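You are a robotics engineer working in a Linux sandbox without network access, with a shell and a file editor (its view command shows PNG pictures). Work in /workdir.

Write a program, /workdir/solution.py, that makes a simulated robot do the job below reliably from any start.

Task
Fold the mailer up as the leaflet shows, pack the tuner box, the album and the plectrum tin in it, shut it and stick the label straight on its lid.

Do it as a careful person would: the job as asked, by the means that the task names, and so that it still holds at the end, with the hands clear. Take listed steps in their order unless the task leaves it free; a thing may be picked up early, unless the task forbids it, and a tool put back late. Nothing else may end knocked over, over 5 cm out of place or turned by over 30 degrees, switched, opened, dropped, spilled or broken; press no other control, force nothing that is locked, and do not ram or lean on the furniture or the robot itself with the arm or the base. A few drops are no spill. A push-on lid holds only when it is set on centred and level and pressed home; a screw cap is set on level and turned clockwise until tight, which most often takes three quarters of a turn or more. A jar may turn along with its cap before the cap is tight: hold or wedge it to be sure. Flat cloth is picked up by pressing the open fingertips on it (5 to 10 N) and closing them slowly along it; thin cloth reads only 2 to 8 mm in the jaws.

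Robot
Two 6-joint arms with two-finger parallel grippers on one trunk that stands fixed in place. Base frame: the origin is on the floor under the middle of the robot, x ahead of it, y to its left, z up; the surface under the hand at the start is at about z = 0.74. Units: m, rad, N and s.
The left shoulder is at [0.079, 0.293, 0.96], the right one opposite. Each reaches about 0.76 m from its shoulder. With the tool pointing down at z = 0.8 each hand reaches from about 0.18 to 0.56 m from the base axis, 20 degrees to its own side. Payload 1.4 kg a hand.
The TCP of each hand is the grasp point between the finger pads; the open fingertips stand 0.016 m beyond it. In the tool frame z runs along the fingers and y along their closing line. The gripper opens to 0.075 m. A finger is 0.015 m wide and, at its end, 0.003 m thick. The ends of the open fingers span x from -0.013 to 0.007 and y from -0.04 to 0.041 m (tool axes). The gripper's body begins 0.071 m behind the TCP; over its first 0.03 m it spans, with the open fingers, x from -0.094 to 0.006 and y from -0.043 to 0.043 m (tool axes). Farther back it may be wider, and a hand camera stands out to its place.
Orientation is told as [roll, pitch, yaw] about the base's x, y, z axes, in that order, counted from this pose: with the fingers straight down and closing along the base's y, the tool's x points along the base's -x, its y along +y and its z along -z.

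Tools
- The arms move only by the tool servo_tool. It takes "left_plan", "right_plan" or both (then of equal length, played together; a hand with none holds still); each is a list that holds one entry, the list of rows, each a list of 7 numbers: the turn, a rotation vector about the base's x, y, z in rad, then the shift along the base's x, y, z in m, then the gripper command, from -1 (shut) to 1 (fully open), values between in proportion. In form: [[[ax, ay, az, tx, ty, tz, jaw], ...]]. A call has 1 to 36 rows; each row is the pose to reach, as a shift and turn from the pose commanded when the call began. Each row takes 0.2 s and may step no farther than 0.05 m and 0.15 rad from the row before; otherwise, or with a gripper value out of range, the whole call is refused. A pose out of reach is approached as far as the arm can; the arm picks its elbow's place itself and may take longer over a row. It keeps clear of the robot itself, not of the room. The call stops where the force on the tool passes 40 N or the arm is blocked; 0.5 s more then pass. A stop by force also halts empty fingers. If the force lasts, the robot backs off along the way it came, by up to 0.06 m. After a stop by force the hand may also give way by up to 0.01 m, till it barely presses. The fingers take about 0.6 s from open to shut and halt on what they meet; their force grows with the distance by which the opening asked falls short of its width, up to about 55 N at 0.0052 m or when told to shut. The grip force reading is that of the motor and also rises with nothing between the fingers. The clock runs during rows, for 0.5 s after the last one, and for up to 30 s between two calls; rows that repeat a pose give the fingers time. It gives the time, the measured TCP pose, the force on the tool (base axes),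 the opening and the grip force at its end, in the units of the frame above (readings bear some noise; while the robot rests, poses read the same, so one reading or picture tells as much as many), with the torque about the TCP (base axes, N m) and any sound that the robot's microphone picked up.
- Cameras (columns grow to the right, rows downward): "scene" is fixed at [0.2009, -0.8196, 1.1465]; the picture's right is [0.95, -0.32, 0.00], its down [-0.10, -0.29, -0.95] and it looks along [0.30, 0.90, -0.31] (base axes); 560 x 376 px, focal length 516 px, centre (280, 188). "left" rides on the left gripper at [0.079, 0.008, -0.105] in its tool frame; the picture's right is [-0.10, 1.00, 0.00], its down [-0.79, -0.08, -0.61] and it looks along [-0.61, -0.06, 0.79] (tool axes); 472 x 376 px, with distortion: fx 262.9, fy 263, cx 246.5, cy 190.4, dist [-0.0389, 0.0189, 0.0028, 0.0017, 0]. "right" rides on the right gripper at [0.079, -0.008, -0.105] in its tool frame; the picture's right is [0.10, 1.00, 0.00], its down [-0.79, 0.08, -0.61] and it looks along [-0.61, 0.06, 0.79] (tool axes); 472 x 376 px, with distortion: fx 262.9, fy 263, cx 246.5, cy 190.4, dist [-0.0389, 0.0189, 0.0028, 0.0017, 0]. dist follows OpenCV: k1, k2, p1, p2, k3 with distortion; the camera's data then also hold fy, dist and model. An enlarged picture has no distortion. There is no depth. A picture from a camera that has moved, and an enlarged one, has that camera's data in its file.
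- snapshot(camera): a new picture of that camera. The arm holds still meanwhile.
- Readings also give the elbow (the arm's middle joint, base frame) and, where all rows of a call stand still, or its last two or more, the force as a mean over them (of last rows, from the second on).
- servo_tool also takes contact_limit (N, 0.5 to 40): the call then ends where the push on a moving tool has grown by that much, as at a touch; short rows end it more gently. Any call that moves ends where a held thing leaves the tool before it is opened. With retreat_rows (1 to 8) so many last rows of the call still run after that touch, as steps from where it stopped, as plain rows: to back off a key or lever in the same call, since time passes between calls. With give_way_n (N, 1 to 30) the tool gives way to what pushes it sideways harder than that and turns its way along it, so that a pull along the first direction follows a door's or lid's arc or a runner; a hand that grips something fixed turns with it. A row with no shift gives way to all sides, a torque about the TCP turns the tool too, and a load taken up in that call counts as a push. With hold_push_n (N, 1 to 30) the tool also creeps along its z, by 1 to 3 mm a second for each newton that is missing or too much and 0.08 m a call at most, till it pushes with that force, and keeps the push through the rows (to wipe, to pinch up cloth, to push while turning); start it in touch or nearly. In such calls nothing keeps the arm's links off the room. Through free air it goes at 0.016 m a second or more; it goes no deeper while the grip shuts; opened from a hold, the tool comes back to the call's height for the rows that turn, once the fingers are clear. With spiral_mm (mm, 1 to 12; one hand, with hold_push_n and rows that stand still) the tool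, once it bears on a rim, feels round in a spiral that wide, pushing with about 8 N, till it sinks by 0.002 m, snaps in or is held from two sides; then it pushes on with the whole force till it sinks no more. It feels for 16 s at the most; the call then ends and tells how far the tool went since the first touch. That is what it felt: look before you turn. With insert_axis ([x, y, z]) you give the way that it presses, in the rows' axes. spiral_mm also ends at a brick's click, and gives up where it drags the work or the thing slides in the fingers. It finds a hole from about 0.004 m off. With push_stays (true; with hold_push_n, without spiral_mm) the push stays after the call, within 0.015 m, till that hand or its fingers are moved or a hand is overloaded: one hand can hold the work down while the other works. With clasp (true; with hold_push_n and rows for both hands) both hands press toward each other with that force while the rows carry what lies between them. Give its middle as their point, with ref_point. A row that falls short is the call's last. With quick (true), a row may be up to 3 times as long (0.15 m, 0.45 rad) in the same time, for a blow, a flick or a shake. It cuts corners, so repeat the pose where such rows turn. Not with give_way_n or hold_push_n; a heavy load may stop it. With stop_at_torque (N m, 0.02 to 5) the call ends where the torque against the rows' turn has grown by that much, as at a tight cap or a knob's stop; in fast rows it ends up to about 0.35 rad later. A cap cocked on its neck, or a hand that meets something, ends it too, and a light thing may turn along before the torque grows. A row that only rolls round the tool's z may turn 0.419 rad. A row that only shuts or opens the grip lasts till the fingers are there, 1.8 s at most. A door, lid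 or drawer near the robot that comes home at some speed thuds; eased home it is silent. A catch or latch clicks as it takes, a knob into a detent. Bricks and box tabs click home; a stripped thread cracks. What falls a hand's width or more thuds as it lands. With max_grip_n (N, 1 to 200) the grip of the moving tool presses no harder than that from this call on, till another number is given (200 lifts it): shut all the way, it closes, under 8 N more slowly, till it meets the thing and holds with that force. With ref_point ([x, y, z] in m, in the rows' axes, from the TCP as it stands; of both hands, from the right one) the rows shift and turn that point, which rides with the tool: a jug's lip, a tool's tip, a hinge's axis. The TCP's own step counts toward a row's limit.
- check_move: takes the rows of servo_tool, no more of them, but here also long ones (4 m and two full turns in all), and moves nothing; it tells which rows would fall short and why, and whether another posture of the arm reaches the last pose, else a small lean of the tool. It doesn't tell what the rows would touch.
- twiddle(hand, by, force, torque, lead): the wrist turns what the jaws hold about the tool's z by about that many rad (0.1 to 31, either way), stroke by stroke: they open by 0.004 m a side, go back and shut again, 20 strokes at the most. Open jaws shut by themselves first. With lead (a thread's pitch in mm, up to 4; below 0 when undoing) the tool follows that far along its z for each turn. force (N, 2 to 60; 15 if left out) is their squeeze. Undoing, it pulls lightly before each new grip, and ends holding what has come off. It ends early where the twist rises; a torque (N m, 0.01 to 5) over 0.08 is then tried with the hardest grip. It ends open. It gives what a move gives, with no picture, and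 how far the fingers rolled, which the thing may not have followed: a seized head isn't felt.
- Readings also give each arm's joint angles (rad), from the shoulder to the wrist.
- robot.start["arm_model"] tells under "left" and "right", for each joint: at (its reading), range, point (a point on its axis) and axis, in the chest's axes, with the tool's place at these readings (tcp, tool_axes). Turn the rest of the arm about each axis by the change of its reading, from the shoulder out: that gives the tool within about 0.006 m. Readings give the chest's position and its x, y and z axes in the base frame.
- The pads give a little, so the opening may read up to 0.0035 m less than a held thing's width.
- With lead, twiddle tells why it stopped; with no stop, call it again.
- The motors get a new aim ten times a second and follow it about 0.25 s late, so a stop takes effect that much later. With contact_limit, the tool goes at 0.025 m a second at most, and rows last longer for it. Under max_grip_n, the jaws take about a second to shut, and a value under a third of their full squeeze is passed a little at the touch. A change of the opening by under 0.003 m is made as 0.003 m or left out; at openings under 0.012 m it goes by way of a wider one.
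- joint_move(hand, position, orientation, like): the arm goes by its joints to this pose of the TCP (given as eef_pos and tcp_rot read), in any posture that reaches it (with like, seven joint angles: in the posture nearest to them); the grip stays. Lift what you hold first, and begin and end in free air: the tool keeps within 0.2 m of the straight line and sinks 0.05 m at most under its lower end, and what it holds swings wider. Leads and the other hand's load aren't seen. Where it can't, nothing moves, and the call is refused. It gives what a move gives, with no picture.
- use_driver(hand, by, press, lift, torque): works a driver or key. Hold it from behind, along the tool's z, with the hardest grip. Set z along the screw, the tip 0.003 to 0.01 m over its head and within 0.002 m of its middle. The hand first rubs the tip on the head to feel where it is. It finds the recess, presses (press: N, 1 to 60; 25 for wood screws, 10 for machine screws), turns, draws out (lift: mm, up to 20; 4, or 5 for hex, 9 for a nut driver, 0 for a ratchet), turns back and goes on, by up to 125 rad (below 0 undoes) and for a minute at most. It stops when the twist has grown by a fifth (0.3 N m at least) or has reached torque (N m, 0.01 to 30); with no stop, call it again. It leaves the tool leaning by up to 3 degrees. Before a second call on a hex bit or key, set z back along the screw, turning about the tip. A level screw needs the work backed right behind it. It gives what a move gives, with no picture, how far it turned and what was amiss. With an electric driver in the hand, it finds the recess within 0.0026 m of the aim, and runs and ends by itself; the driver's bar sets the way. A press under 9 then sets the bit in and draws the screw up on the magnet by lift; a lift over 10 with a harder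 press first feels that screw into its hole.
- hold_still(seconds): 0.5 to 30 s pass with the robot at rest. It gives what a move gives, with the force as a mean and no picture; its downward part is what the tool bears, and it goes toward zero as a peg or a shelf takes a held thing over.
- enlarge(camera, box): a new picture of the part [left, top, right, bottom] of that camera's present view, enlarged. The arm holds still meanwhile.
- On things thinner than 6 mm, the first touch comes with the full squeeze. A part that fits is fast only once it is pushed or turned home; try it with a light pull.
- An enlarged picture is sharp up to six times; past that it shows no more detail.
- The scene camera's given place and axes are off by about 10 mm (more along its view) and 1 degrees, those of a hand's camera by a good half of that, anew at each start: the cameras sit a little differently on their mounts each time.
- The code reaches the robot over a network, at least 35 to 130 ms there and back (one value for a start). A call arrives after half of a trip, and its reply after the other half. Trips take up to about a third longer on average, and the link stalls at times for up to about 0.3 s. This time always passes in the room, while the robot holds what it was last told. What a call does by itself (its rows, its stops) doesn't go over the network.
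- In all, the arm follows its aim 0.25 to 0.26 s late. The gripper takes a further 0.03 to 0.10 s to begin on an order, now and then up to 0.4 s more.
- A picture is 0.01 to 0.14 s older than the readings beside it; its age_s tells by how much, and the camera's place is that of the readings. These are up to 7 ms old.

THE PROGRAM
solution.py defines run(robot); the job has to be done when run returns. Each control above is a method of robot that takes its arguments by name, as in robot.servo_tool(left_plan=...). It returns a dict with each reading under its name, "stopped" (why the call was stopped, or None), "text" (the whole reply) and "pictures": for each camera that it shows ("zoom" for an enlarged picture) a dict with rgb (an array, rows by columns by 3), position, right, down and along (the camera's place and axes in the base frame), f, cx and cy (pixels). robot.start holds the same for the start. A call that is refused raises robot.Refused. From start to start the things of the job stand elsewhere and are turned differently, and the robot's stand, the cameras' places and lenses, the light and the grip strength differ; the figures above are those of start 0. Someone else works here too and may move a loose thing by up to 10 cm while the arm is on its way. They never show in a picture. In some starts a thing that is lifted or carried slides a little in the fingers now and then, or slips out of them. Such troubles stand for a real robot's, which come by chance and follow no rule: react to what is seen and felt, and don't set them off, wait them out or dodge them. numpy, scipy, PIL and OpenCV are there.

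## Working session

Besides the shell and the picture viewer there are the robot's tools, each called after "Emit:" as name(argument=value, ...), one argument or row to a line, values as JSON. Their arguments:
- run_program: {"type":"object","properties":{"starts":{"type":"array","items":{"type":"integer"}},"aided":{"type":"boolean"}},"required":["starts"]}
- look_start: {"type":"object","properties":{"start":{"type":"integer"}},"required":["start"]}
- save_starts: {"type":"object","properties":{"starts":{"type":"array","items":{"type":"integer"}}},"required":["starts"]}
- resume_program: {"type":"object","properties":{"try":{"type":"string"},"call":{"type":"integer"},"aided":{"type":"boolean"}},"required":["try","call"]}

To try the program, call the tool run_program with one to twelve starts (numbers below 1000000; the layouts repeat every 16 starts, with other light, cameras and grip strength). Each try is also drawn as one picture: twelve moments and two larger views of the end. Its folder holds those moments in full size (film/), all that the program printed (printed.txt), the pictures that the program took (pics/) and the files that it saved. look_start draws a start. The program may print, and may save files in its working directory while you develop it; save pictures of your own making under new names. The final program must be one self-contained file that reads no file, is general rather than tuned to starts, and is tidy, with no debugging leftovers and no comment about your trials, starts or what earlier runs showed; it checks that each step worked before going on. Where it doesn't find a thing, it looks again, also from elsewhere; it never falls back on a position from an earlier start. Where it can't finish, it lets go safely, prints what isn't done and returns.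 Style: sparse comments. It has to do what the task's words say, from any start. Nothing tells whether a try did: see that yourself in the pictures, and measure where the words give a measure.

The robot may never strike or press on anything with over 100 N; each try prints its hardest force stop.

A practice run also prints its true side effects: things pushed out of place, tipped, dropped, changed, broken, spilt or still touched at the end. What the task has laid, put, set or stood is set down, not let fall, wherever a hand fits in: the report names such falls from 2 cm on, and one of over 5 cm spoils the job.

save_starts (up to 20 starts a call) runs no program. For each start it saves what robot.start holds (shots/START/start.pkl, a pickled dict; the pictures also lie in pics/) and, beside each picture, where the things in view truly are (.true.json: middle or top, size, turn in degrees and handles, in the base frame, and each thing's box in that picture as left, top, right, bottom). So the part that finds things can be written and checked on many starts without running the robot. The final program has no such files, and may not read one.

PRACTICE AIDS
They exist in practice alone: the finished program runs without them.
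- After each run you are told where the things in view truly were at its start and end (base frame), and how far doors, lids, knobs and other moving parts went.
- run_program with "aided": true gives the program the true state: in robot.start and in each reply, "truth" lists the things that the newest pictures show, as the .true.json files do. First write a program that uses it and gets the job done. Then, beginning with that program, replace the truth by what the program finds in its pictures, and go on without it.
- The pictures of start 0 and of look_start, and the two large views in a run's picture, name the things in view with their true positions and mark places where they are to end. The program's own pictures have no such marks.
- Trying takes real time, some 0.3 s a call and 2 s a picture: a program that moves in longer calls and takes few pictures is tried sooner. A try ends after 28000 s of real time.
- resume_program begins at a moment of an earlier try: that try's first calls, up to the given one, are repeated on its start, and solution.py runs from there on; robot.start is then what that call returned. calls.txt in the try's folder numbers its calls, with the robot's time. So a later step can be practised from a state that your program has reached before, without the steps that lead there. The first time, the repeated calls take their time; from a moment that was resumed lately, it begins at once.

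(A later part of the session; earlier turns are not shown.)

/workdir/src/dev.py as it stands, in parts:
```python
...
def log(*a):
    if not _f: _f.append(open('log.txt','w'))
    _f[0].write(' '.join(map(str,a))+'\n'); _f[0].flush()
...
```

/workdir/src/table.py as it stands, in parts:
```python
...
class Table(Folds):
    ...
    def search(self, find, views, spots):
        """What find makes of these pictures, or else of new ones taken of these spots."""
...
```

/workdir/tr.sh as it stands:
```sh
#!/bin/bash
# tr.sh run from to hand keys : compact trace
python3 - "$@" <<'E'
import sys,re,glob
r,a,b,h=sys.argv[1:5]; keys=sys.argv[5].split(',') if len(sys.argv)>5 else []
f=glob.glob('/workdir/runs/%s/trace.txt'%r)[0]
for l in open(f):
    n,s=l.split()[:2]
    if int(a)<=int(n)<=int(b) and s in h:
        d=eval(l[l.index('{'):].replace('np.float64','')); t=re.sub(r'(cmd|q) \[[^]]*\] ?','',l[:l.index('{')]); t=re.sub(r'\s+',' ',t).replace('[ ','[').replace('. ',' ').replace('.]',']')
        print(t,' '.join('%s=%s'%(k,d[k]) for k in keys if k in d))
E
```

```bash
cd /workdir; ./tr.sh 097_start70 400 490 lr box,outer_r,top_r,inner_r,front,fear_r | cut -c1-220
```

```text
400 l goal [-68.1 72.2 93 ] at [-68.2 72.9 92.6] push [0 0 0] F [0.8 -0 -2.1] w 0.0401  box=[-165.6, 149.6, 45.2, 31.0] outer_r=5.7 inner_r=2.9 front=89.0 fear_r=63.4
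408 l goal [65.6 -74.6 93 ] at [65.8 -73.4 94.3] push [0 0 0] F [-0.3 -0.2 -1.7] w 0.0401  box=[-17.3, 18.3, 36.4, 31.0] outer_r=5.2 top_r=2.8 inner_r=2.7 front=89.0 fear_r=63.5
409 l goal [65.8 -73.4 94.3] at [65.7 -73 94.7] push [0 0 0] F [0.5 0.4 1 ] w 0.06  box=[-16.2, 19.2, 36.4, 33.0] outer_r=5.9 top_r=2.6 inner_r=2.5 front=89.0 fear_r=65.0
410 l goal [64.6 -66.6 153.7] at [69.5 -59.9 154.9] push [0 0 0] F [0 -0.6 -0.5] w 0.06  box=[-17.9, 13.3, 37.4, 26.0] outer_r=4.0 top_r=1.7 inner_r=1.6 front=89.0 fear_r=69.6
411 l goal [-6.8 -2.6 380.5] at [-7.6 -7.4 383.2] push [0 0 0] F [0.7 -0.8 -1.9] w 0.06  box=[-17.9, 13.3, 37.4, 26.0] outer_r=4.0 top_r=1.5 inner_r=1.4 front=89.0 fear_r=69.7
418 l goal [-68 72.2 93 ] at [-73 69.6 87.9] push [0 0 0] F [-0 0.7 0.7] w 0.0401  box=[-12.2, 8.6, 1.5, 26.0] outer_r=4.0 top_r=1.5 front=89.0 fear_r=69.7
419 l goal [-68 72.2 93 ] at [-69.3 73.2 90.4] push [0 0 0] F [0.6 1.1 -0.1] w 0.0401  box=[-12.2, 8.6, 1.5, 26.0] outer_r=4.0 top_r=1.5 front=89.0 fear_r=69.7
420 l goal [-68 72.2 93 ] at [-68.6 75.1 93.3] push [0 0 0] F [0.6 0.5 -1.3] w 0.0401  box=[-12.2, 8.6, 1.5, 26.0] outer_r=4.0 top_r=1.5 front=89.0 fear_r=69.7
428 l goal [-67.2 54.6 36.5] at [-65.9 51.2 36.8] push [0 0 0] F [-0.1 3.3 1.2] w 0.0022  box=[4.9, -4.1, -1.3, 23.0] front=88.4 fear_r=69.9
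429 l goal [-67.2 54.6 36.5] at [-65.8 51.3 37 ] push [0 0 0] F [0.8 3 -0.2] w 0.0022  box=[4.9, -4.1, -1.3, 23.0] front=88.4 fear_r=69.9
430 l goal [-67.2 54.6 36.5] at [-65.8 51.3 37 ] push [0 0 0] F [1.2 2.2 0.4] w 0.0022  box=[4.9, -4.1, -1.3, 23.0] front=88.4 fear_r=69.9
431 l goal [128 -119 36.5] at [120.9 -120.4 31.6] push [0 0 0] F [-1.5 -0.5 -0.5] w 0.0019  box=[207.1, -119.4, 39.7, 22.0] front=88.4 fear_r=69.9
438 l goal [-61.6 72.2 36.5] at [-75.7 75.7 31.9] push [0 0 0] F [1.3 -0.2 0 ] w 0.0019  box=[-7.1, 22.8, 1.9, 21.0] outer_r=2.6 top_r=0.8 front=88.4 fear_r=69.9
445 l goal [-49.9 70.9 36.5] at [-65.5 75.4 32.5] push [0 0 0] F [1.1 -0.9 -0.7] w 0.0019  box=[3.0, 22.3, 1.8, 21.0] outer_r=2.6 top_r=0.8 front=88.4 fear_r=69.9
452 l goal [-54.8 68.4 36.5] at [-69.3 72.8 33.6] push [0 0 0] F [1.4 -0.2 -0.8] w 0.03  box=[1.7, 13.2, 1.6, 0.0] front=88.4 fear_r=70.0
453 l goal [-58.1 73 96.3] at [-62.1 72.5 99.4] push [0 0 0] F [-1.2 -1.2 -0.8] w 0.03  box=[1.7, 13.2, 1.6, 0.0] front=88.4 fear_r=70.0
456 l goal [-94.9 212.4 380.5] at [-97.5 210.7 384.1] push [0 0 0] F [-0.3 -0.1 -2.2] w 0.03  box=[1.7, 13.2, 1.6, 0.0] fear_r=70.0
460 l goal [-67.8 70.5 86.8] at [-72 72.5 80.7] push [0 0 0] F [0.5 1.3 0.9] w 0.0401  box=[0.6, -0.3, -0.4, 0.0] front=88.4 fear_r=70.0
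461 l goal [-67.8 70.5 86.8] at [-68.7 68.8 85.3] push [0 0 0] F [0.2 -0.2 -1.3] w 0.0401  box=[0.6, -0.3, -0.4, 0.0] front=88.4 fear_r=70.0
462 l goal [-67.8 70.5 86.8] at [-66 68.3 89.3] push [0 0 0] F [0.3 0.2 -1.3] w 0.0401  box=[0.6, -0.3, -0.4, 0.0] front=88.4 fear_r=70.0
464 l goal [-67.5 40.8 32.9] at [-69.1 41.7 32.6] push [0 0 0] F [1.2 0 2 ] w 0.0024  box=[-0.1, 0.5, -0.1, 0.0] front=88.5 fear_r=70.0
465 l goal [-67.5 40.8 32.9] at [-69.1 41.6 32.5] push [0 0 0] F [1.5 2 1.9] w 0.0024  box=[-0.1, 0.5, -0.1, 0.0] front=88.5 fear_r=70.0
466 l goal [-67.5 40.8 32.9] at [-67.8 42 33.9] push [0 0 -12] F [2.5 1.1 11.9] w 0.0024  box=[-0.1, 0.5, -0.1, 0.0] front=88.5 fear_r=70.0
467 l goal [-67.8 42 33.9] at [-68.1 42.3 33.7] push [0 0 -12] F [0.7 0.5 12.3] w 0.0024  box=[-0.1, 0.5, -0.1, 0.0] front=88.5 fear_r=70.0
468 r goal [-32.8 -261.9 42.8] at [-39.8 -259.9 40 ] push [0 0 0] F [0.3 -0.1 1.7] w 0.0  box=[-0.1, 0.5, -0.1, 0.0] front=88.6 fear_r=70.0
469 r goal [-32.8 -261.9 42.8] at [-33.8 -260.6 41.2] push [0 0 0] F [0.4 -0.7 -1.2] w 0.0  box=[-0.1, 0.5, -0.1, 0.0] front=88.6 fear_r=70.0
470 r goal [-32.8 -261.9 42.8] at [-29.8 -262.2 43.8] push [0 0 0] F [0.5 -0.3 -1.3] w 0.0  box=[-0.1, 0.5, -0.1, 0.0] front=88.6 fear_r=70.0
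478 r goal [-30 -256.1 5.8] at [-30.2 -256.1 3.6] push [0 0 0] F [-1 -0.5 1.1] w 0.0  box=[0.1, 0.8, -0.2, 0.0] front=88.6 fear_r=70.0
478 l goal [-67.5 42.4 33.9] at [-68 42.5 33.8] push [0 0 -12] F [0 -0.5 11 ] w 0.0024  box=[0.1, 0.8, -0.2, 0.0] front=88.6 fear_r=70.0
479 l goal [-64.8 46 48.2] at [-67.4 48.8 44.1] push [0 0 0] F [-1.4 -0.5 -2.3] w 0.0024  box=[-2.2, 3.6, -1.2, 5.0] front=88.7 fear_r=70.0
480 r goal [-30 -225 5.8] at [-37.2 -225.3 3.2] push [0 0 0] F [0.5 -0.9 0.7] w 0.0  box=[-4.0, 1.4, -2.2, 6.0] front=88.7 fear_r=70.0
481 l goal [-67.5 42.4 33.9] at [-71.8 44.6 33.9] push [0 0 -12] F [1.5 2 12.6] w 0.0024  box=[-4.1, 2.4, -0.2, 0.0] outer_r=10.6 top_r=9.5 inner_r=8.4 front=88.7 fear_r=70.3
481 r goal [-29.2 -220.6 21.3] at [-33.7 -217.1 23.5] push [0 1.6 1.1] F [1.7 -1.3 -2.5] w 0.0  box=[-4.1, 2.4, -0.2, 0.0] outer_r=10.6 top_r=9.5 inner_r=8.4 front=88.7 fear_r=70.3
482 r goal [-29.2 -220.6 21.3] at [-27.5 -218.5 24.4] push [0 1.6 1.1] F [2.4 -2.6 -2.2] w 0.0  box=[0.0, 0.8, 0.2, 0.0] outer_r=10.5 top_r=9.7 inner_r=8.9 front=88.7 fear_r=70.4
482 l goal [-63.7 40.3 33.9] at [-67.9 42.7 33.8] push [-0 -1.2 -12 ] F [0.9 2.8 14.7] w 0.0024  box=[0.0, 0.8, 0.2, 0.0] outer_r=10.5 top_r=9.7 inner_r=8.9 front=88.7 fear_r=70.4
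483 r goal [-27 -206.7 51.2] at [-28.3 -207.2 48.7] push [0 1.5 0.8] F [1.5 -2.8 -4 ] w 0.0  box=[0.0, 0.8, 0.2, 0.0] outer_r=11.6 top_r=24.8 inner_r=13.4 front=88.6 fear_r=70.9
483 l goal [-63.7 40.3 33.9] at [-67.9 42.6 33.8] push [-0 -1.2 -12 ] F [-1.1 2.3 17.4] w 0.0024  box=[0.0, 0.8, 0.2, 0.0] outer_r=11.6 top_r=24.8 inner_r=13.4 front=88.6 fear_r=70.9
484 r goal [-23.7 -184.9 76.5] at [-26.3 -186.1 76.6] push [0 1.5 0.7] F [0.3 -2 -4.1] w 0.0  box=[0.0, 0.8, 0.2, 0.0] outer_r=11.9 top_r=55.4 inner_r=11.4 front=88.6 fear_r=71.5
484 l goal [-63.7 40.3 33.9] at [-67.7 42.4 33.8] push [-0 -1.1 -12 ] F [0.8 2.2 16.6] w 0.0024  box=[0.0, 0.8, 0.2, 0.0] outer_r=11.9 top_r=55.4 inner_r=11.4 front=88.6 fear_r=71.5
485 r goal [-19.1 -161 94.4] at [-18.6 -157.1 101.7] push [0 1.5 0.5] F [-0.3 -0.8 -1.7] w 0.0  box=[0.0, 0.8, 0.2, 0.0] top_r=25.2 inner_r=-0.8 front=89.0 fear_r=71.6
485 l goal [-63.7 40.3 33.9] at [-67.5 42.4 33.9] push [-0 -1.1 -12 ] F [1.6 3.3 14.7] w 0.0024  box=[0.0, 0.8, 0.2, 0.0] top_r=25.2 inner_r=-0.8 front=89.0 fear_r=71.6
486 r goal [-14.6 -138.4 105 ] at [-13.8 -131.5 110.6] push [0 1.6 0.1] F [0.2 -0.7 -1.7] w 0.012  box=[0.0, 0.8, 0.2, 0.0] top_r=25.2 inner_r=-0.8 front=89.0 fear_r=71.6
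486 l goal [-63.7 40.3 33.9] at [-67.5 42.4 33.8] push [-0 -1.2 -12 ] F [1.4 2.8 15.2] w 0.0024  box=[0.0, 0.8, 0.2, 0.0] top_r=25.2 inner_r=-0.8 front=89.0 fear_r=71.6
487 r goal [-10.2 -116 108.2] at [-9.4 -109.7 113.4] push [0 1.6 -0.3] F [-0.7 -0.7 -1.1] w 0.0262  box=[0.0, 0.8, 0.2, 0.0] top_r=25.2 inner_r=-0.8 front=89.1 fear_r=71.6
487 l goal [-63.7 40.3 33.9] at [-67.5 42.4 33.8] push [-0 -1.2 -12 ] F [1.7 2.2 15.1] w 0.0024  box=[0.0, 0.8, 0.2, 0.0] top_r=25.2 inner_r=-0.8 front=89.1 fear_r=71.6
```

```bash
cd /workdir; cat > /tmp/ea.py <<'E'
import sys,re,glob
for d in sorted(sum([glob.glob('/workdir/runs/%s_start*'%r) for r in sys.argv[1:]],[])):
    try: L=list(open(d+'/trace.txt'))
    except: continue
    st={};out=[];prev=None;hist=[]
    for i,l in enumerate(L):
        g=lambda k:[float(x) for x in re.search(k+r' \[([^]]*)\]',l).group(1).split()]
        t=eval(l[l.index('{'):].replace('np.float64',''))
        h=l.split()[1]; go=g('goal')
        if abs(abs(go[1])-222)<14 and go[2]<12 and abs(go[0]+30)<12 and float(re.search(r' w (\S+)',l).group(1))<0.003 and (prev is None or int(l.split()[0])>prev+8):
            prev=int(l.split()[0]); n='l' if go[1]>0 else 'r'
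            mx=0;mt=0
            for m in L[i:]:
                if int(m.split()[0])>prev+9: break
                tt=eval(m[m.index('{'):].replace('np.float64','')); mx=max(mx,tt.get('outer_'+n,0))
            st.update(t)
            out.append('%s@%d fe %s be %s f %s b %s -> %.0f'%(n,prev,st.get('fear_'+n),st.get('bear_'+n),st.get('front'),st.get('back'),mx))
        st.update(t)
    print(d[-12:],' | '.join(out))
E
python3 /tmp/ea.py 090 095 096 097
```

```text
/090_start48 l@121 fe None be None f None b None -> 0 | l@394 fe 80.7 be 86.4 f 85.3 b 87.2 -> 90 | r@435 fe 85.1 be 92.2 f 89.1 b 88.1 -> 90
/090_start50 l@368 fe 79.1 be 89.7 f 85.9 b 87.0 -> 90 | r@427 fe 85.3 be 92.1 f 89.6 b 88.3 -> 90
/090_start51 l@350 fe 81.9 be 85.7 f 85.7 b 86.4 -> 90 | r@390 fe 84.4 be 89.2 f 87.8 b 88.0 -> 90
/090_start52 l@697 fe 80.7 be 91.8 f 88.1 b 87.2 -> 90 | r@740 fe 81.6 be 91.7 f 89.3 b 88.2 -> 90
/090_start53 l@472 fe 84.3 be 88.1 f 85.9 b 86.1 -> 90 | r@513 fe 82.6 be 91.1 f 89.0 b 88.1 -> 90
/090_start55 l@427 fe 85.4 be 87.5 f 86.6 b 87.2 -> 90 | r@467 fe 77.8 be 90.7 f 89.3 b 88.1 -> 90
/090_start56 l@374 fe 82.9 be 89.1 f 86.2 b 86.8 -> 90 | r@415 fe 83.3 be 88.2 f 89.5 b 88.1 -> 90
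/090_start57 l@357 fe 83.7 be 88.3 f 87.3 b 84.9 -> 90 | r@400 fe 78.8 be 92.9 f 89.2 b 88.0 -> 90
/090_start58 l@320 fe 82.2 be 89.2 f 85.8 b 86.6 -> 90 | r@364 fe 87.0 be 88.4 f 88.5 b 88.1 -> 90
/090_start59 l@382 fe 81.8 be 86.6 f 85.8 b 86.9 -> 90 | r@422 fe 86.5 be 91.6 f 88.9 b 88.1 -> 90
/090_start60 l@423 fe 82.9 be 85.4 f 88.3 b 87.1 -> 90 | r@480 fe 82.5 be 91.3 f 89.2 b 89.2 -> 90
/090_start61 l@371 fe 82.8 be 92.4 f 86.6 b 86.0 -> 90 | r@415 fe 82.8 be 90.3 f 88.5 b 88.1 -> 90
/095_start56 l@369 fe 82.9 be 87.0 f 89.0 b 86.9 -> 90 | r@425 fe 79.3 be 89.5 f 89.8 b 88.2 -> 90
/095_start59 l@453 fe 82.4 be 86.6 f 84.9 b 86.3 -> 90 | r@495 fe 77.6 be 90.1 f 88.2 b 88.0 -> 90
/095_start65 l@343 fe 80.5 be 86.8 f 84.6 b 85.8 -> 90 | r@400 fe 85.5 be 90.3 f 88.7 b 88.1 -> 90
/095_start66 l@341 fe 82.1 be 86.6 f 85.3 b 86.6 -> 90 | r@381 fe 84.6 be 88.4 f 88.7 b 88.1 -> 90
/095_start67 l@375 fe 82.9 be 92.2 f 86.9 b 87.3 -> 90 | r@417 fe 79.9 be 91.8 f 89.8 b 88.2 -> 90
/095_start68 l@469 fe 80.3 be 92.1 f 88.4 b 87.9 -> 90 | r@539 fe 78.9 be 92.3 f 89.6 b 88.5 -> 90
/095_start69 l@391 fe 84.0 be 88.0 f 88.3 b 86.5 -> 90 | r@429 fe 80.8 be 91.2 f 88.7 b 88.1 -> 90
/095_start70 l@357 fe 85.2 be 88.2 f 86.6 b 86.9 -> 90 | r@394 fe 79.0 be 89.1 f 89.3 b 88.2 -> 46 | r@443 fe 85.5 be 88.9 f 90.0 b 88.5 -> 12 | r@492 fe 85.7 be 88.8 f 90.0 b 88.7 -> 12 | r@524 fe 85.7 be 88.8 f 90.0 b 88.8 -> 11
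/095_start71 l@384 fe 85.2 be 86.3 f 86.7 b 87.1 -> 90 | r@425 fe 75.2 be 90.1 f 89.0 b 88.1 -> 10 | r@472 fe 86.1 be 90.2 f 90.0 b 88.7 -> 2 | r@521 fe 86.1 be 90.1 f 89.9 b 88.8 -> 2 | r@552 fe 86.1 be 90.0 f 90.1 b 88.9 -> 1
/095_start77 l@418 fe 81.8 be 90.9 f 84.8 b 86.3 -> 90 | r@459 fe 77.7 be 90.7 f 88.1 b 88.1 -> 90
/095_start78 l@342 fe 83.6 be 88.6 f 86.5 b 85.7 -> 90 | r@384 fe 79.4 be 90.4 f 89.4 b 88.0 -> 90
/095_start79 l@382 fe 82.9 be 84.3 f 87.0 b 86.2 -> 90 | r@423 fe 86.4 be 92.5 f 89.5 b 88.0 -> 90
/096_start70 l@353 fe 82.3 be 88.5 f 87.9 b 86.3 -> 90 | r@397 fe 82.4 be 90.9 f 88.8 b 88.1 -> 90
/096_start71 l@386 fe 86.8 be 81.1 f 88.1 b 87.8 -> 90 | r@432 fe 72.2 be 91.2 f 89.1 b 88.1 -> 9 | r@462 fe 75.4 be 91.2 f 89.3 b 88.3 -> 6 | r@492 fe 75.9 be 91.2 f 89.7 b 88.4 -> 6 | r@522 fe 76.2 be 91.1 f 89.7 b 88.5 -> 6
/096_start79 l@405 fe 81.3 be 86.3 f 86.3 b 86.1 -> 90 | r@450 fe 87.3 be 90.0 f 89.4 b 88.1 -> 90
/096_start80 l@127 fe None be None f None b None -> 0 | l@431 fe 81.6 be 87.8 f 85.3 b 87.0 -> 90 | r@471 fe 87.9 be 86.8 f 89.5 b 88.1 -> 89
/096_start84 l@393 fe 80.2 be 88.6 f 87.7 b 86.6 -> 90 | r@439 fe 80.3 be 90.7 f 89.3 b 88.1 -> 90
/096_start86 l@387 fe 84.4 be 87.1 f 87.0 b 86.3 -> 90 | r@433 fe 81.2 be 91.4 f 89.5 b 88.1 -> 89
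/096_start87 l@398 fe 84.5 be 82.3 f 87.4 b 86.6 -> 90 | r@442 fe 75.4 be 89.7 f 88.6 b 88.0 -> 90
/096_start89 l@398 fe 84.4 be 83.9 f 86.7 b 87.0 -> 90 | r@441 fe 75.7 be 90.3 f 87.8 b 88.1 -> 90
/096_start90 l@334 fe 82.3 be 85.9 f 86.5 b 84.7 -> 89 | r@380 fe 79.9 be 89.5 f 88.7 b 88.1 -> 89
/096_start91 l@439 fe 80.1 be 87.1 f 85.3 b 85.5 -> 90 | r@483 fe 85.2 be 89.9 f 88.1 b 88.1 -> 90
/096_start92 l@449 fe 80.6 be 88.4 f 86.9 b 87.3 -> 90 | r@495 fe 82.1 be 88.3 f 89.3 b 88.1 -> 89
/096_start95 l@389 fe 84.1 be 90.8 f 86.1 b 86.7 -> 90 | r@429 fe 86.6 be 92.1 f 88.4 b 88.1 -> 90
097_start107 l@414 fe 84.5 be 80.9 f 86.5 b 87.6 -> 85 | r@491 fe 78.0 be 90.7 f 89.2 b 88.2 -> 83
097_start109 l@484 fe 83.4 be 88.8 f 87.9 b 88.2 -> 90 | r@566 fe 79.4 be 95.7 f 88.9 b 88.3 -> 86
/097_start65 l@341 fe 79.9 be 86.0 f 85.3 b 86.1 -> 89 | r@399 fe 86.2 be 90.6 f 88.0 b 88.1 -> 90
/097_start70 l@352 fe 84.0 be 86.8 f 87.9 b 86.4 -> 89 | r@480 fe 70.0 be 89.2 f 88.7 b 88.8 -> 12 | r@515 fe 71.7 be 89.1 f 89.1 b 88.9 -> 12 | r@549 fe 72.3 be 89.1 f 88.5 b 89.0 -> 15
/097_start71 
/097_start80 l@122 fe None be None f None b None -> 0 | l@417 fe 81.3 be 88.1 f 85.5 b 87.1 -> 89 | r@475 fe 87.3 be 88.2 f 89.1 b 88.2 -> 88
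/097_start87 l@420 fe 84.8 be 87.9 f 87.0 b 87.2 -> 89 | r@479 fe 77.4 be 90.8 f 88.8 b 88.1 -> 80
/097_start95 l@126 fe None be None f None b None -> 0 | l@445 fe 84.0 be 91.1 f 86.9 b 86.6 -> 90 | r@502 fe 85.3 be 91.4 f 88.7 b 88.1 -> 90
```

```bash
cd /workdir; for s in 107 109; do grep -n "click\|== 8\|== 9\|== 10" runs/097_start$s/log.txt | cut -c1-120; done; ./tr.sh 097_start107 425 456 l top_l,inner_l,box | cut -c1-180
```

```text
41:== 8 fold the right back ear in | call 389 t 835 | (0.351 0.024 -1)
46:  !! call 430 heard: click, click
48:== 9 lock the left side | call 457 t 984 | (0.356 0.030 -1)
56:  !! call 511 heard: click, click
58:== 10 lock the right side | call 538 t 1125 | (0.351 0.012 -3)
46:== 8 fold the right back ear in | call 459 t 909 | (0.375 0.013 -4)
50:  !! call 507 heard: click, click
52:== 9 lock the left side | call 533 t 1072 | (0.393 0.014 -6)
56:  !! call 585 heard: click, click
58:== 10 lock the right side | call 612 t 1205 | (0.378 0.005 -2)
425 l goal [-17.8 101 20.8] at [-28.5 96.8 13.7] push [0 0 -2] F [-1.3 -0 1.8] w 0.0321  top_l=92.0 inner_l=68.8 box=[0.1, -1.6, -0.3, 0.0]
426 l goal [-17.9 104.5 18.1] at [-27.5 96.6 12.7] push [0 0 0] F [-2 -0 2.4] w 0.0252  top_l=91.7 inner_l=71.6 box=[0.1, -1.6, -0.3, 0.0]
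427 l goal [-18 112.2 16.2] at [-27.3 103.2 12.4] push [0 0 0] F [-6 -1.6 4.9] w 0.0084  top_l=69.6 inner_l=110.5 box=[0.1, -0.6, -0.3, 0.0]
428 l goal [-18 112.2 16.2] at [-27.2 103.3 12.4] push [0 0 0] F [-5.2 -0.8 3.7] w 0.0084  top_l=69.7 inner_l=110.4 box=[0.1, -0.6, -0.3, 0.0]
429 l goal [-18 112.2 16.2] at [-27.2 103.2 12.4] push [0 0 0] F [-4.3 -1.3 3.8] w 0.009  top_l=69.8 inner_l=110.3 box=[0.1, -0.6, -0.3, 0.0]
430 l goal [-17.9 112 11.1] at [-27.6 103.9 11.2] push [0 0 -10] F [-4.1 3.3 21.2] w 0.0144  top_l=79.5 inner_l=100.9 box=[0.1, -0.6, -0.3, 0.0]
431 l goal [-17.9 112 11.1] at [-28.9 105.2 9.8] push [0 0 0] F [-2.8 2.2 8.6] w 0.015  top_l=79.5 inner_l=100.8 box=[0.1, -0.6, -0.3, 0.0]
432 l goal [-28.9 105.2 9.8] at [-28.7 105.4 6.2] push [0 0 0] F [1.8 -0.6 1.7] w 0.0201  top_l=79.2 inner_l=100.1 box=[0.1, -0.6, -0.3, 1.0]
433 l goal [-36.2 100.8 78 ] at [-41.7 104.6 73.5] push [0 0 0] F [0.5 0.9 -2.1] w 0.0  top_l=79.2 inner_l=100.1 box=[0.1, -0.6, -0.3, 1.0]
434 l goal [-36.2 98.3 75 ] at [-39.7 100.1 70.1] push [0 0 0] F [-0.4 1.5 0.8] w 0.0  top_l=79.2 inner_l=100.1 box=[0.1, -0.6, -0.3, 1.0]
435 l goal [-36.2 98.3 75 ] at [-37.9 98.4 68.9] push [0 0 0] F [-0.6 -0.9 -0.5] w 0.0  top_l=79.2 inner_l=100.1 box=[0.1, -0.6, -0.3, 1.0]
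436 l goal [-36.2 98.3 75 ] at [-39.4 96.5 75.9] push [0 0 0] F [-0.4 -0.8 -2.1] w 0.0  top_l=79.2 inner_l=100.1 box=[0.1, -0.6, -0.3, 1.0]
437 l goal [-36.2 98.3 75 ] at [-38.1 104.2 70.7] push [0 0 0] F [-2 0.9 0.1] w 0.0  top_l=79.2 inner_l=100.1 box=[0.1, -0.6, -0.3, 1.0]
438 l goal [-36.2 98.3 62 ] at [-37.8 104.6 64.3] push [0 0 0] F [-1 0.2 9.3] w 0.0  top_l=79.2 inner_l=100.1 box=[0.1, -0.6, -0.3, 0.0]
439 l goal [-37.8 104.6 64.3] at [-36.9 104.8 65.1] push [0 0 -8] F [2.2 -1.1 12.6] w 0.0  top_l=79.2 inner_l=100.1 box=[0.1, -0.6, -0.3, 0.0]
440 l goal [-37.8 104.6 64.3] at [-38.1 106.6 63.7] push [0 0 -27] F [1.2 -0.6 27.9] w 0.0  top_l=79.2 inner_l=100.1 box=[0.1, -0.6, -0.3, 0.0]
441 l goal [-37.8 104.6 64.3] at [-36.9 106.9 63.9] push [0 0 0] F [1.4 -1.6 5.9] w 0.0  top_l=79.2 inner_l=100.1 box=[0.1, -0.6, -0.3, 0.0]
442 l goal [-36.2 98.3 86 ] at [-38.3 104.4 81.2] push [0 0 0] F [0.6 -0.2 -1 ] w 0.0  top_l=79.2 inner_l=100.1 box=[0.1, -0.6, -0.3, 1.0]
443 l goal [-36.2 93.8 75 ] at [-40.3 101.3 66.4] push [0 0 0] F [0.9 0.4 0.3] w 0.0  top_l=79.2 inner_l=100.1 box=[0.1, -0.6, -0.3, 1.0]
444 l goal [-36.2 93.8 75 ] at [-39.5 99.2 68 ] push [0 0 0] F [0.1 -0.6 -1 ] w 0.0  top_l=79.2 inner_l=100.1 box=[0.1, -0.6, -0.3, 1.0]
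445 l goal [-36.2 93.8 75 ] at [-37.1 92.8 75.7] push [0 0 0] F [-0.6 0.6 -0.8] w 0.0  top_l=79.2 inner_l=100.1 box=[0.1, -0.6, -0.3, 1.0]
446 l goal [-36.2 93.8 75 ] at [-38 92.6 73.7] push [0 0 0] F [-1.8 1.7 0.1] w 0.0  top_l=79.2 inner_l=100.1 box=[0.1, 0.4, -0.3, 1.0]
447 l goal [-36.2 93.8 62 ] at [-42 95.4 54.1] push [0 0 0] F [0 -1.2 1.2] w 0.0  top_l=79.3 inner_l=99.9 box=[0.1, 0.4, -0.3, 1.0]
448 l goal [-42 95.4 54.1] at [-49.8 94.9 46.4] push [0 0 -8] F [0.8 -1.1 1.1] w 0.0  top_l=79.3 inner_l=99.9 box=[0.1, 0.4, -0.3, 1.0]
449 l goal [-42 95.4 54.1] at [-50.8 95.5 45.1] push [0 0 0] F [0.6 -0.3 -0.5] w 0.0  top_l=79.3 inner_l=99.9 box=[0.1, 0.4, -0.3, 1.0]
450 l goal [-36.2 93.8 86 ] at [-43.1 91.8 82.7] push [0 0 0] F [0 -0.3 -1.1] w 0.0  top_l=79.3 inner_l=99.9 box=[0.1, 0.4, -0.3, 1.0]
454 l goal [-71.6 198.7 380.4] at [-82.2 199.9 380.3] push [0 0 0] F [-0.8 -0.1 -0.7] w 0.0  top_l=79.3 inner_l=99.9 box=[0.1, 0.4, -0.3, 0.0]
```

```bash
cd /workdir; cat > /tmp/eh.py <<'E'
import sys,re,glob
key=sys.argv[1]
for d in sorted(sum([glob.glob('/workdir/runs/%s*'%r) for r in sys.argv[2:]],[])):
    try: L=list(open(d+'/trace.txt'))
    except: continue
    marks={int(re.search(r'call (\d+)',l).group(1)):l.split()[1] for l in open(d+'/log.txt') if l.startswith('== ')}
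    last=0;o=[];ms=sorted(marks);mx=0
    for l in L:
        n=int(l.split()[0]);t=eval(l[l.index('{'):].replace('np.float64',''))
        while ms and ms[0]<n:
            k=marks[ms.pop(0)]
            if 5<=int(k)<=9:o.append('[%s]'%k)
            if int(k)==10: ms=[]; L2=1; last=None
        if last is None: break
        if key in t and abs(t[key]-last)>2.5 and t[key]>30: last=t[key]; o.append('%d%s:%.0f'%(n,l.split()[1],last))
    print(d[-12:],' '.join(o))
E
python3 /tmp/eh.py fear_r 097_start 096_start71 096_start87 096_start89 095_start71 095_start70 095_start59; echo;  python3 /tmp/eh.py fear_l 097_start
```

```text
/095_start59 [5] 359r:150 361r:87 362l:84 363l:78 [6] [7] [8] [9] 498r:90
/095_start70 [5] 283r:148 285r:86 287l:79 [6] [7] [8] [9] 397r:86 446r:81 448r:90 454r:86 495r:81 497r:88 503r:86 527r:80 529r:90
/095_start71 [5] 291r:148 293r:84 295l:75 [6] [7] [8] [9] 428r:101 430r:90 435r:97 436r:91 438r:95 439r:91 453r:86 477r:90 483r:86 526r:90 532r:86 557r:90
/096_start71 [5] 291r:144 293r:80 294l:77 295l:72 [6] [7] [8] [9] 434r:75
/096_start87 [5] 322r:151 324r:87 325l:81 326l:75 [6] [7] [8] [9] 444r:88
/096_start89 [5] 302r:150 304r:86 305l:81 306l:76 [6] [7] [8] [9] 443r:88
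097_start107 [5] 337r:148 339r:85 341l:78 [6] [7] [8] [9] 496r:86 498r:89
097_start109 [5] 386r:148 388r:82 390l:79 [6] [7] [8] [9] 571r:87 573r:89
/097_start65 [5] 270r:149 272r:88 [6] [7] [8] [9]
/097_start70 [5] 275r:149 277r:86 279l:78 [6] [7] [8] [9] 398l:69 399l:64 410l:70 519r:72
/097_start71 
/097_start80 [5] 328r:152 330r:88 [6] [7] [8] [9]
/097_start87 [5] 327r:150 329r:85 331l:77 [6] [7] [8] [9] 484r:86 486r:89
/097_start95 [5] 369r:150 371r:87 [6] [7] [8] [9] 518r:90

097_start107 [5] 334l:145 336l:98 337r:88 339r:97 340l:92 341l:85 [6] [7] [8] 421l:89 [9]
097_start109 [5] 383l:144 385l:99 386r:89 388r:100 389l:90 390l:84 [6] [7] [8] 490l:87 501l:90 [9]
/097_start65 [5] 267l:138 269l:97 270r:90 272r:95 273l:88 274l:80 [6] [7] [8] 346l:85 347l:87 357l:90 [9]
/097_start70 [5] 272l:145 274l:100 275r:90 277r:99 278l:95 279l:84 [6] [7] [8] 358l:88 [9]
/097_start71 
/097_start80 [5] 325l:140 327l:94 328r:88 330r:94 331l:87 332l:82 [6] [7] [8] 422l:85 423l:87 441l:90 [9]
/097_start87 [5] 324l:146 326l:97 327r:89 329r:98 330l:92 331l:85 [6] [7] [8] 426l:88 [9]
/097_start95 [5] 366l:145 368l:96 369r:90 371r:96 372l:91 373l:84 [6] [7] [8] 451l:88 [9]
```

```bash
cd /workdir; ./tr.sh 096_start71 284 297 lr fear_l,fear_r,front,box | cut -c1-200; echo; ./tr.sh 097_start80 321 333 lr fear_l,fear_r,front,box | cut -c1-200; grep -h "fear_r" runs/09[67]_start*/log.txt | grep fear_l | grep "front" | cut -c1-200 | head -30
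```

```text
284 r goal [-70.6 -144.3 83.7] at [-69.9 -143.7 84.3] push [0 0 0] F [-0 0.1 -1.9] w 0.0334  fear_l=-7.8 fear_r=-7.8 front=86.4 box=[3.5, 0.7, 0.2, 0.0]
286 r goal [-72.3 -146.1 36 ] at [-77.6 -149.1 29.3] push [0 0 0] F [0.3 0.3 0.7] w 0.0334  fear_l=-7.8 fear_r=-7.8 front=86.4 box=[1.3, -2.1, -0.3, 0.0]
287 l goal [-74.1 143.5 34.6] at [-83.8 148.3 24.6] push [0 0 0] F [-0.3 0.2 3 ] w 0.0021  fear_l=-8.5 fear_r=7.1 front=89.8 box=[-11.8, -1.7, -0.3, 0.0]
287 r goal [-72.3 -146.1 36 ] at [-74.1 -146.9 29.5] push [0 0 0] F [-0.9 0.4 4.7] w 0.0021  fear_l=-8.5 fear_r=7.1 front=89.8 box=[-11.8, -1.7, -0.3, 0.0]
288 l goal [-50.1 66.6 35.3] at [-49.9 64 29.9] push [0 0 0] F [-2.1 4.3 0.7] w 0.0021  fear_l=149.1 fear_r=6.2 front=88.1 box=[-3.8, -0.3, -0.3, 1.0]
290 l goal [-29 100.9 36.6] at [-53.5 102.7 27.6] push [0 0 0] F [2.4 -3 -0.3] w 0.0021  fear_l=101.3 fear_r=-1.7 front=84.6 box=[-15.4, 12.2, 8.7, 0.0]
291 r goal [-48.5 -69.6 37.3] at [-42.4 -74.7 34.8] push [0 0 0] F [0.8 6.9 -2.9] w 0.0029  fear_l=90.5 fear_r=144.5 front=78.6 box=[1.3, -3.1, 2.7, 2.0]
293 r goal [-27.1 -103.5 38.1] at [-6.3 -94.9 41.3] push [0 0 0] F [-1.1 -2.7 2.1] w 0.0021  fear_l=101.8 fear_r=80.5 front=78.6 box=[1.2, 21.0, 11.7, 4.0]
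294 l goal [-29 100.9 36.6] at [-37.6 106.3 38 ] push [0 0 0] F [-0.3 -0 0.4] w 0.0202  fear_l=95.3 fear_r=77.0 front=78.9 box=[0.2, 19.9, 10.7, 0.0]
294 r goal [-27.1 -103.5 38.1] at [-18.5 -105.5 39.1] push [0 0 0] F [-0.8 -0.3 0.1] w 0.0202  fear_l=95.3 fear_r=77.0 front=78.9 box=[0.2, 19.9, 10.7, 0.0]
295 l goal [-41.9 101 84.9] at [-40.3 100.6 84.2] push [0 0 0] F [-0 0.2 -1.5] w 0.0199  fear_l=87.5 fear_r=72.2 front=78.4 box=[-1.7, 17.8, 10.7, 0.0]
295 r goal [-37.8 -103.6 87 ] at [-27.7 -104.4 87.9] push [0 0 0] F [0.6 -0.7 -1.5] w 0.0202  fear_l=87.5 fear_r=72.2 front=78.4 box=[-1.7, 17.8, 10.7, 0.0]
296 l goal [-95.6 210.3 380.3] at [-103.5 211.9 381 ] push [0 0 0] F [0.1 -1.2 -1.1] w 0.0199  fear_r=72.2 front=78.4 box=[-1.7, 17.8, 10.7, 0.0]
297 r goal [-51.7 -241.1 380.3] at [-51.9 -244.3 380.9] push [0 0 0] F [0.3 0.1 -1.3] w 0.0202  fear_l=87.0 fear_r=72.2 box=[-1.7, 17.8, 10.7, 0.0]

321 r goal [-73.7 -142.8 83.7] at [-70.9 -142 85.4] push [0 0 0] F [0.6 -0.2 -1.2] w 0.0354  fear_l=-8.1 fear_r=-8.1 front=86.5 box=[1.4, 2.1, 0.4, 0.0]
323 r goal [-72.5 -146 36.7] at [-76.5 -150.1 32.6] push [0 0 0] F [0.2 -1 1.4] w 0.0354  fear_l=-8.1 fear_r=-8.1 front=86.5 box=[1.9, -3.4, 0.4, 0.0]
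324 l goal [-72.6 140 34.8] at [-76.4 141 30.6] push [0 0 0] F [0.3 0.5 1.4] w 0.002  fear_l=-9.5 fear_r=7.2 front=89.1 box=[-8.0, -5.0, -2.6, 0.0]
324 r goal [-72.5 -146 36.7] at [-72.8 -147.8 32.9] push [0 0 0] F [0.5 0 1.6] w 0.002  fear_l=-9.5 fear_r=7.2 front=89.1 box=[-8.0, -5.0, -2.6, 0.0]
325 l goal [-47.5 63.8 35.2] at [-39.6 67.1 34.2] push [0 0 0] F [-0.8 2.6 0.1] w 0.002  fear_l=140.1 fear_r=7.8 front=88.6 box=[-2.0, -4.6, -2.6, 1.0]
327 l goal [-26.9 97.9 36.8] at [-40.5 101.2 34.4] push [0 0 0] F [3.2 -2 1 ] w 0.002  fear_l=94.4 fear_r=3.2 front=87.4 box=[-12.4, 1.8, 2.4, 1.0]
328 r goal [-48.4 -69.8 37.8] at [-43.5 -71.5 37.1] push [0 0 0] F [1.5 5.1 -1.7] w 0.0024  fear_l=88.1 fear_r=151.7 front=82.2 box=[5.2, -9.2, -0.6, 2.0]
330 r goal [-27 -103.7 38.6] at [-10.3 -103.3 42.3] push [0 0 0] F [-0.4 -2.1 0.2] w 0.002  fear_l=94.5 fear_r=88.5 front=85.7 box=[-0.4, 1.5, 4.4, 5.0]
331 l goal [-26.9 97.9 36.8] at [-27.8 99.4 39.9] push [0 0 0] F [0.1 -0.5 -0.1] w 0.0201  fear_l=87.2 fear_r=87.4 front=85.7 box=[-0.4, 1.5, 4.4, 0.0]
331 r goal [-27 -103.7 38.6] at [-19.1 -107.9 41.3] push [0 0 0] F [-1.4 -1.8 -0.1] w 0.0201  fear_l=87.2 fear_r=87.4 front=85.7 box=[-0.4, 1.5, 4.4, 0.0]
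332 l goal [-38.8 97.8 85.3] at [-32.8 93.4 89.6] push [0 0 0] F [0.7 1.3 -1.7] w 0.0201  fear_l=81.5 fear_r=87.4 front=85.4 box=[-0.4, 1.5, 4.4, 0.0]
332 r goal [-37.2 -105.5 87.5] at [-25.7 -104.3 90.6] push [0 0 0] F [0.2 -0.3 -1.1] w 0.0201  fear_l=81.5 fear_r=87.4 front=85.4 box=[-0.4, 1.5, 4.4, 0.0]
333 l goal [-79.9 208.6 380.5] at [-82.9 209 385 ] push [0 0 0] F [0.4 -1 -1.5] w 0.0201  fear_r=87.4 front=85.4 box=[-0.4, 1.5, 4.4, 0.0]
  look 212 3 share 0.84 moved [-4. -2.] 1.1 err [-0.6  2.1] 0.3 front 88/87.3(0.9) fear_l -10/-10.4(0.8) fear_r -10/-10.4(0.8)
  look 282 3 share 0.79 moved [3. 9.] 5.6 err [0.2 1.1] -0.0 front 82/None(0.9) fear_l 84/82.6(0.7) fear_r 83/82.5(0.5)
  look 213 3 share 0.85 moved [  0. -10.] -0.1 err [0.6 0.1] 0.5 front 87/86.4(0.9) fear_l -8/-7.9(0.9) fear_r -8/-7.9(0.9)
  look 300 3 share 0.81 moved [-2. 19.] 11.4 err [0.  1.3] 0.7 front 79/None(0.8) fear_l 88/87.0(0.7) fear_r 74/72.2(0.7)
  look 252 3 share 0.78 moved [ -4. -10.] 0.9 err [-1.3  1.9] 0.7 front 89/87.4(0.9) fear_l -10/-10.5(0.8) fear_r -10/-10.5(0.9)
  look 337 3 share 0.79 moved [3. 1.] 2.3 err [-0.2  0.5] 0.7 front 87/None(0.9) fear_l 83/81.5(0.5) fear_r 89/87.4(0.5)
  look 279 3 share 0.85 moved [ -4. -13.] 0.6 err [ 0.9 -0.5] -0.2 front 86/85.3(0.8) fear_l -1/-0.9(0.9) fear_r 0/-0.9(0.9)
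  look 366 3 share 0.84 moved [-1. -0.] 3.4 err [1.8 0.7] -0.2 front 85/None(0.9) fear_l 82/81.8(0.7) fear_r 89/88.1(0.7)
  look 208 3 share 0.81 moved [  8. -11.] -0.5 err [ 1.3 -2.6] 0.1 front 86/85.4(1.0) fear_l -1/-0.9(0.9) fear_r -1/-0.9(0.9)
  look 311 3 share 0.81 moved [ 7. 14.] 7.4 err [ 1.3 -1.3] -0.1 front 82/None(0.9) fear_l 82/80.4(0.7) fear_r 82/80.3(0.5)
  look 247 3 share 0.80 moved [-6. -2.] 1.6 err [-0.9  2.6] 0.0 front 89/87.8(0.9) fear_l -12/-11.9(0.8) fear_r -11/-11.9(0.8)
  look 317 3 share 0.78 moved [ 4. 10.] 6.3 err [-0.3  0.5] 0.5 front 82/None(0.9) fear_l 86/84.6(0.5) fear_r 82/81.3(0.7)
  look 260 3 share 0.84 moved [-1. -7.] -0.0 err [-0.4  3.8] -0.1 front 89/87.5(0.8) fear_l -10/-10.9(0.8) fear_r -10/-10.9(0.8)
  look 331 3 share 0.86 moved [ 4. 12.] 6.1 err [0.8 1.5] 0.3 front 82/None(0.9) fear_l 87/84.8(0.7) fear_r 76/75.3(0.7)
  look 223 3 share 0.76 moved [-2. -4.] 1.2 err [-0.4  1. ] 0.1 front 88/86.6(0.8) fear_l -8/-8.6(0.7) fear_r -8/-8.6(0.8)
  look 311 3 share 0.79 moved [ 3. 13.] 6.5 err [ 1.9 -0.8] -0.4 front 83/None(0.8) fear_l 85/84.6(0.6) fear_r 78/75.6(0.7)
  look 162 3 share 0.75 moved [ 2. -6.] 1.0 err [ 1.4 -0.1] 0.9 front 89/87.5(0.6) fear_l -11/-11.0(0.9) fear_r -11/-11.0(0.8)
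  look 251 3 share 0.76 moved [ 2. 11.] 8.7 err [ 1.5 -1. ] 0.6 front 83/None(0.7) fear_l 84/82.5(0.5) fear_r 82/79.9(0.6)
  look 242 3 share 0.74 moved [-7.  5.] 2.4 err [0.1 0.9] 0.2 front 88/86.5(0.7) fear_l -8/-8.3(0.9) fear_r -7/-8.3(0.8)
  look 350 3 share 0.80 moved [-3.  8.] 4.9 err [ 0.1 -0.2] 0.8 front 88/None(0.9) fear_l 82/80.4(0.6) fear_r 88/85.3(0.5)
  look 280 3 share 0.80 moved [-5. -7.] 2.0 err [-0.1 -0.5] 0.3 front 87/85.8(0.9) fear_l -5/-5.6(0.6) fear_r -5/-5.6(0.7)
  look 366 3 share 0.77 moved [6. 9.] 6.2 err [0.6 0.6] -0.3 front 80/None(0.7) fear_l 83/80.9(0.6) fear_r 83/82.2(0.5)
  look 236 3 share 0.83 moved [ -2. -10.] 0.5 err [-0.6 -0.3] 0.4 front 88/87.4(0.9) fear_l -11/-10.6(0.8) fear_r -10/-10.6(0.9)
  look 323 3 share 0.84 moved [-3.  3.] 4.7 err [-0.1  0.1] 0.7 front 88/None(0.9) fear_l 86/84.3(0.7) fear_r 88/86.7(0.6)
  look 260 3 share 0.81 moved [-7.  1.] 2.9 err [0.2 0.9] 0.1 front 87/86.3(0.9) fear_l -7/-7.8(0.9) fear_r -7/-7.8(0.8)
  look 346 3 share 0.78 moved [-7. 14.] 7.6 err [0.4 0.1] 0.6 front 81/None(0.9) fear_l 87/84.8(0.5) fear_r 80/78.0(0.7)
  look 303 3 share 0.86 moved [ 7. -8.] -1.0 err [ 0.  -1.9] -0.8 front 88/86.9(0.9) fear_l -9/-9.3(0.9) fear_r -9/-9.3(0.8)
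  look 395 3 share 0.85 moved [-1. 12.] 9.6 err [ 0.2 -0.3] -0.5 front 84/None(0.9) fear_l 85/83.6(0.8) fear_r 80/79.4(0.6)
  look 192 3 share 0.86 moved [-7. -4.] 1.1 err [-0.7 -2. ] 0.0 front 88/87.2(0.9) fear_l -9/-10.1(0.9) fear_r -10/-10.1(0.8)
  look 279 3 share 0.80 moved [-3.  4.] 3.6 err [-1.2  0.2] 0.2 front 88/None(0.9) fear_l 82/80.1(0.7) fear_r 87/86.4(0.5)
```

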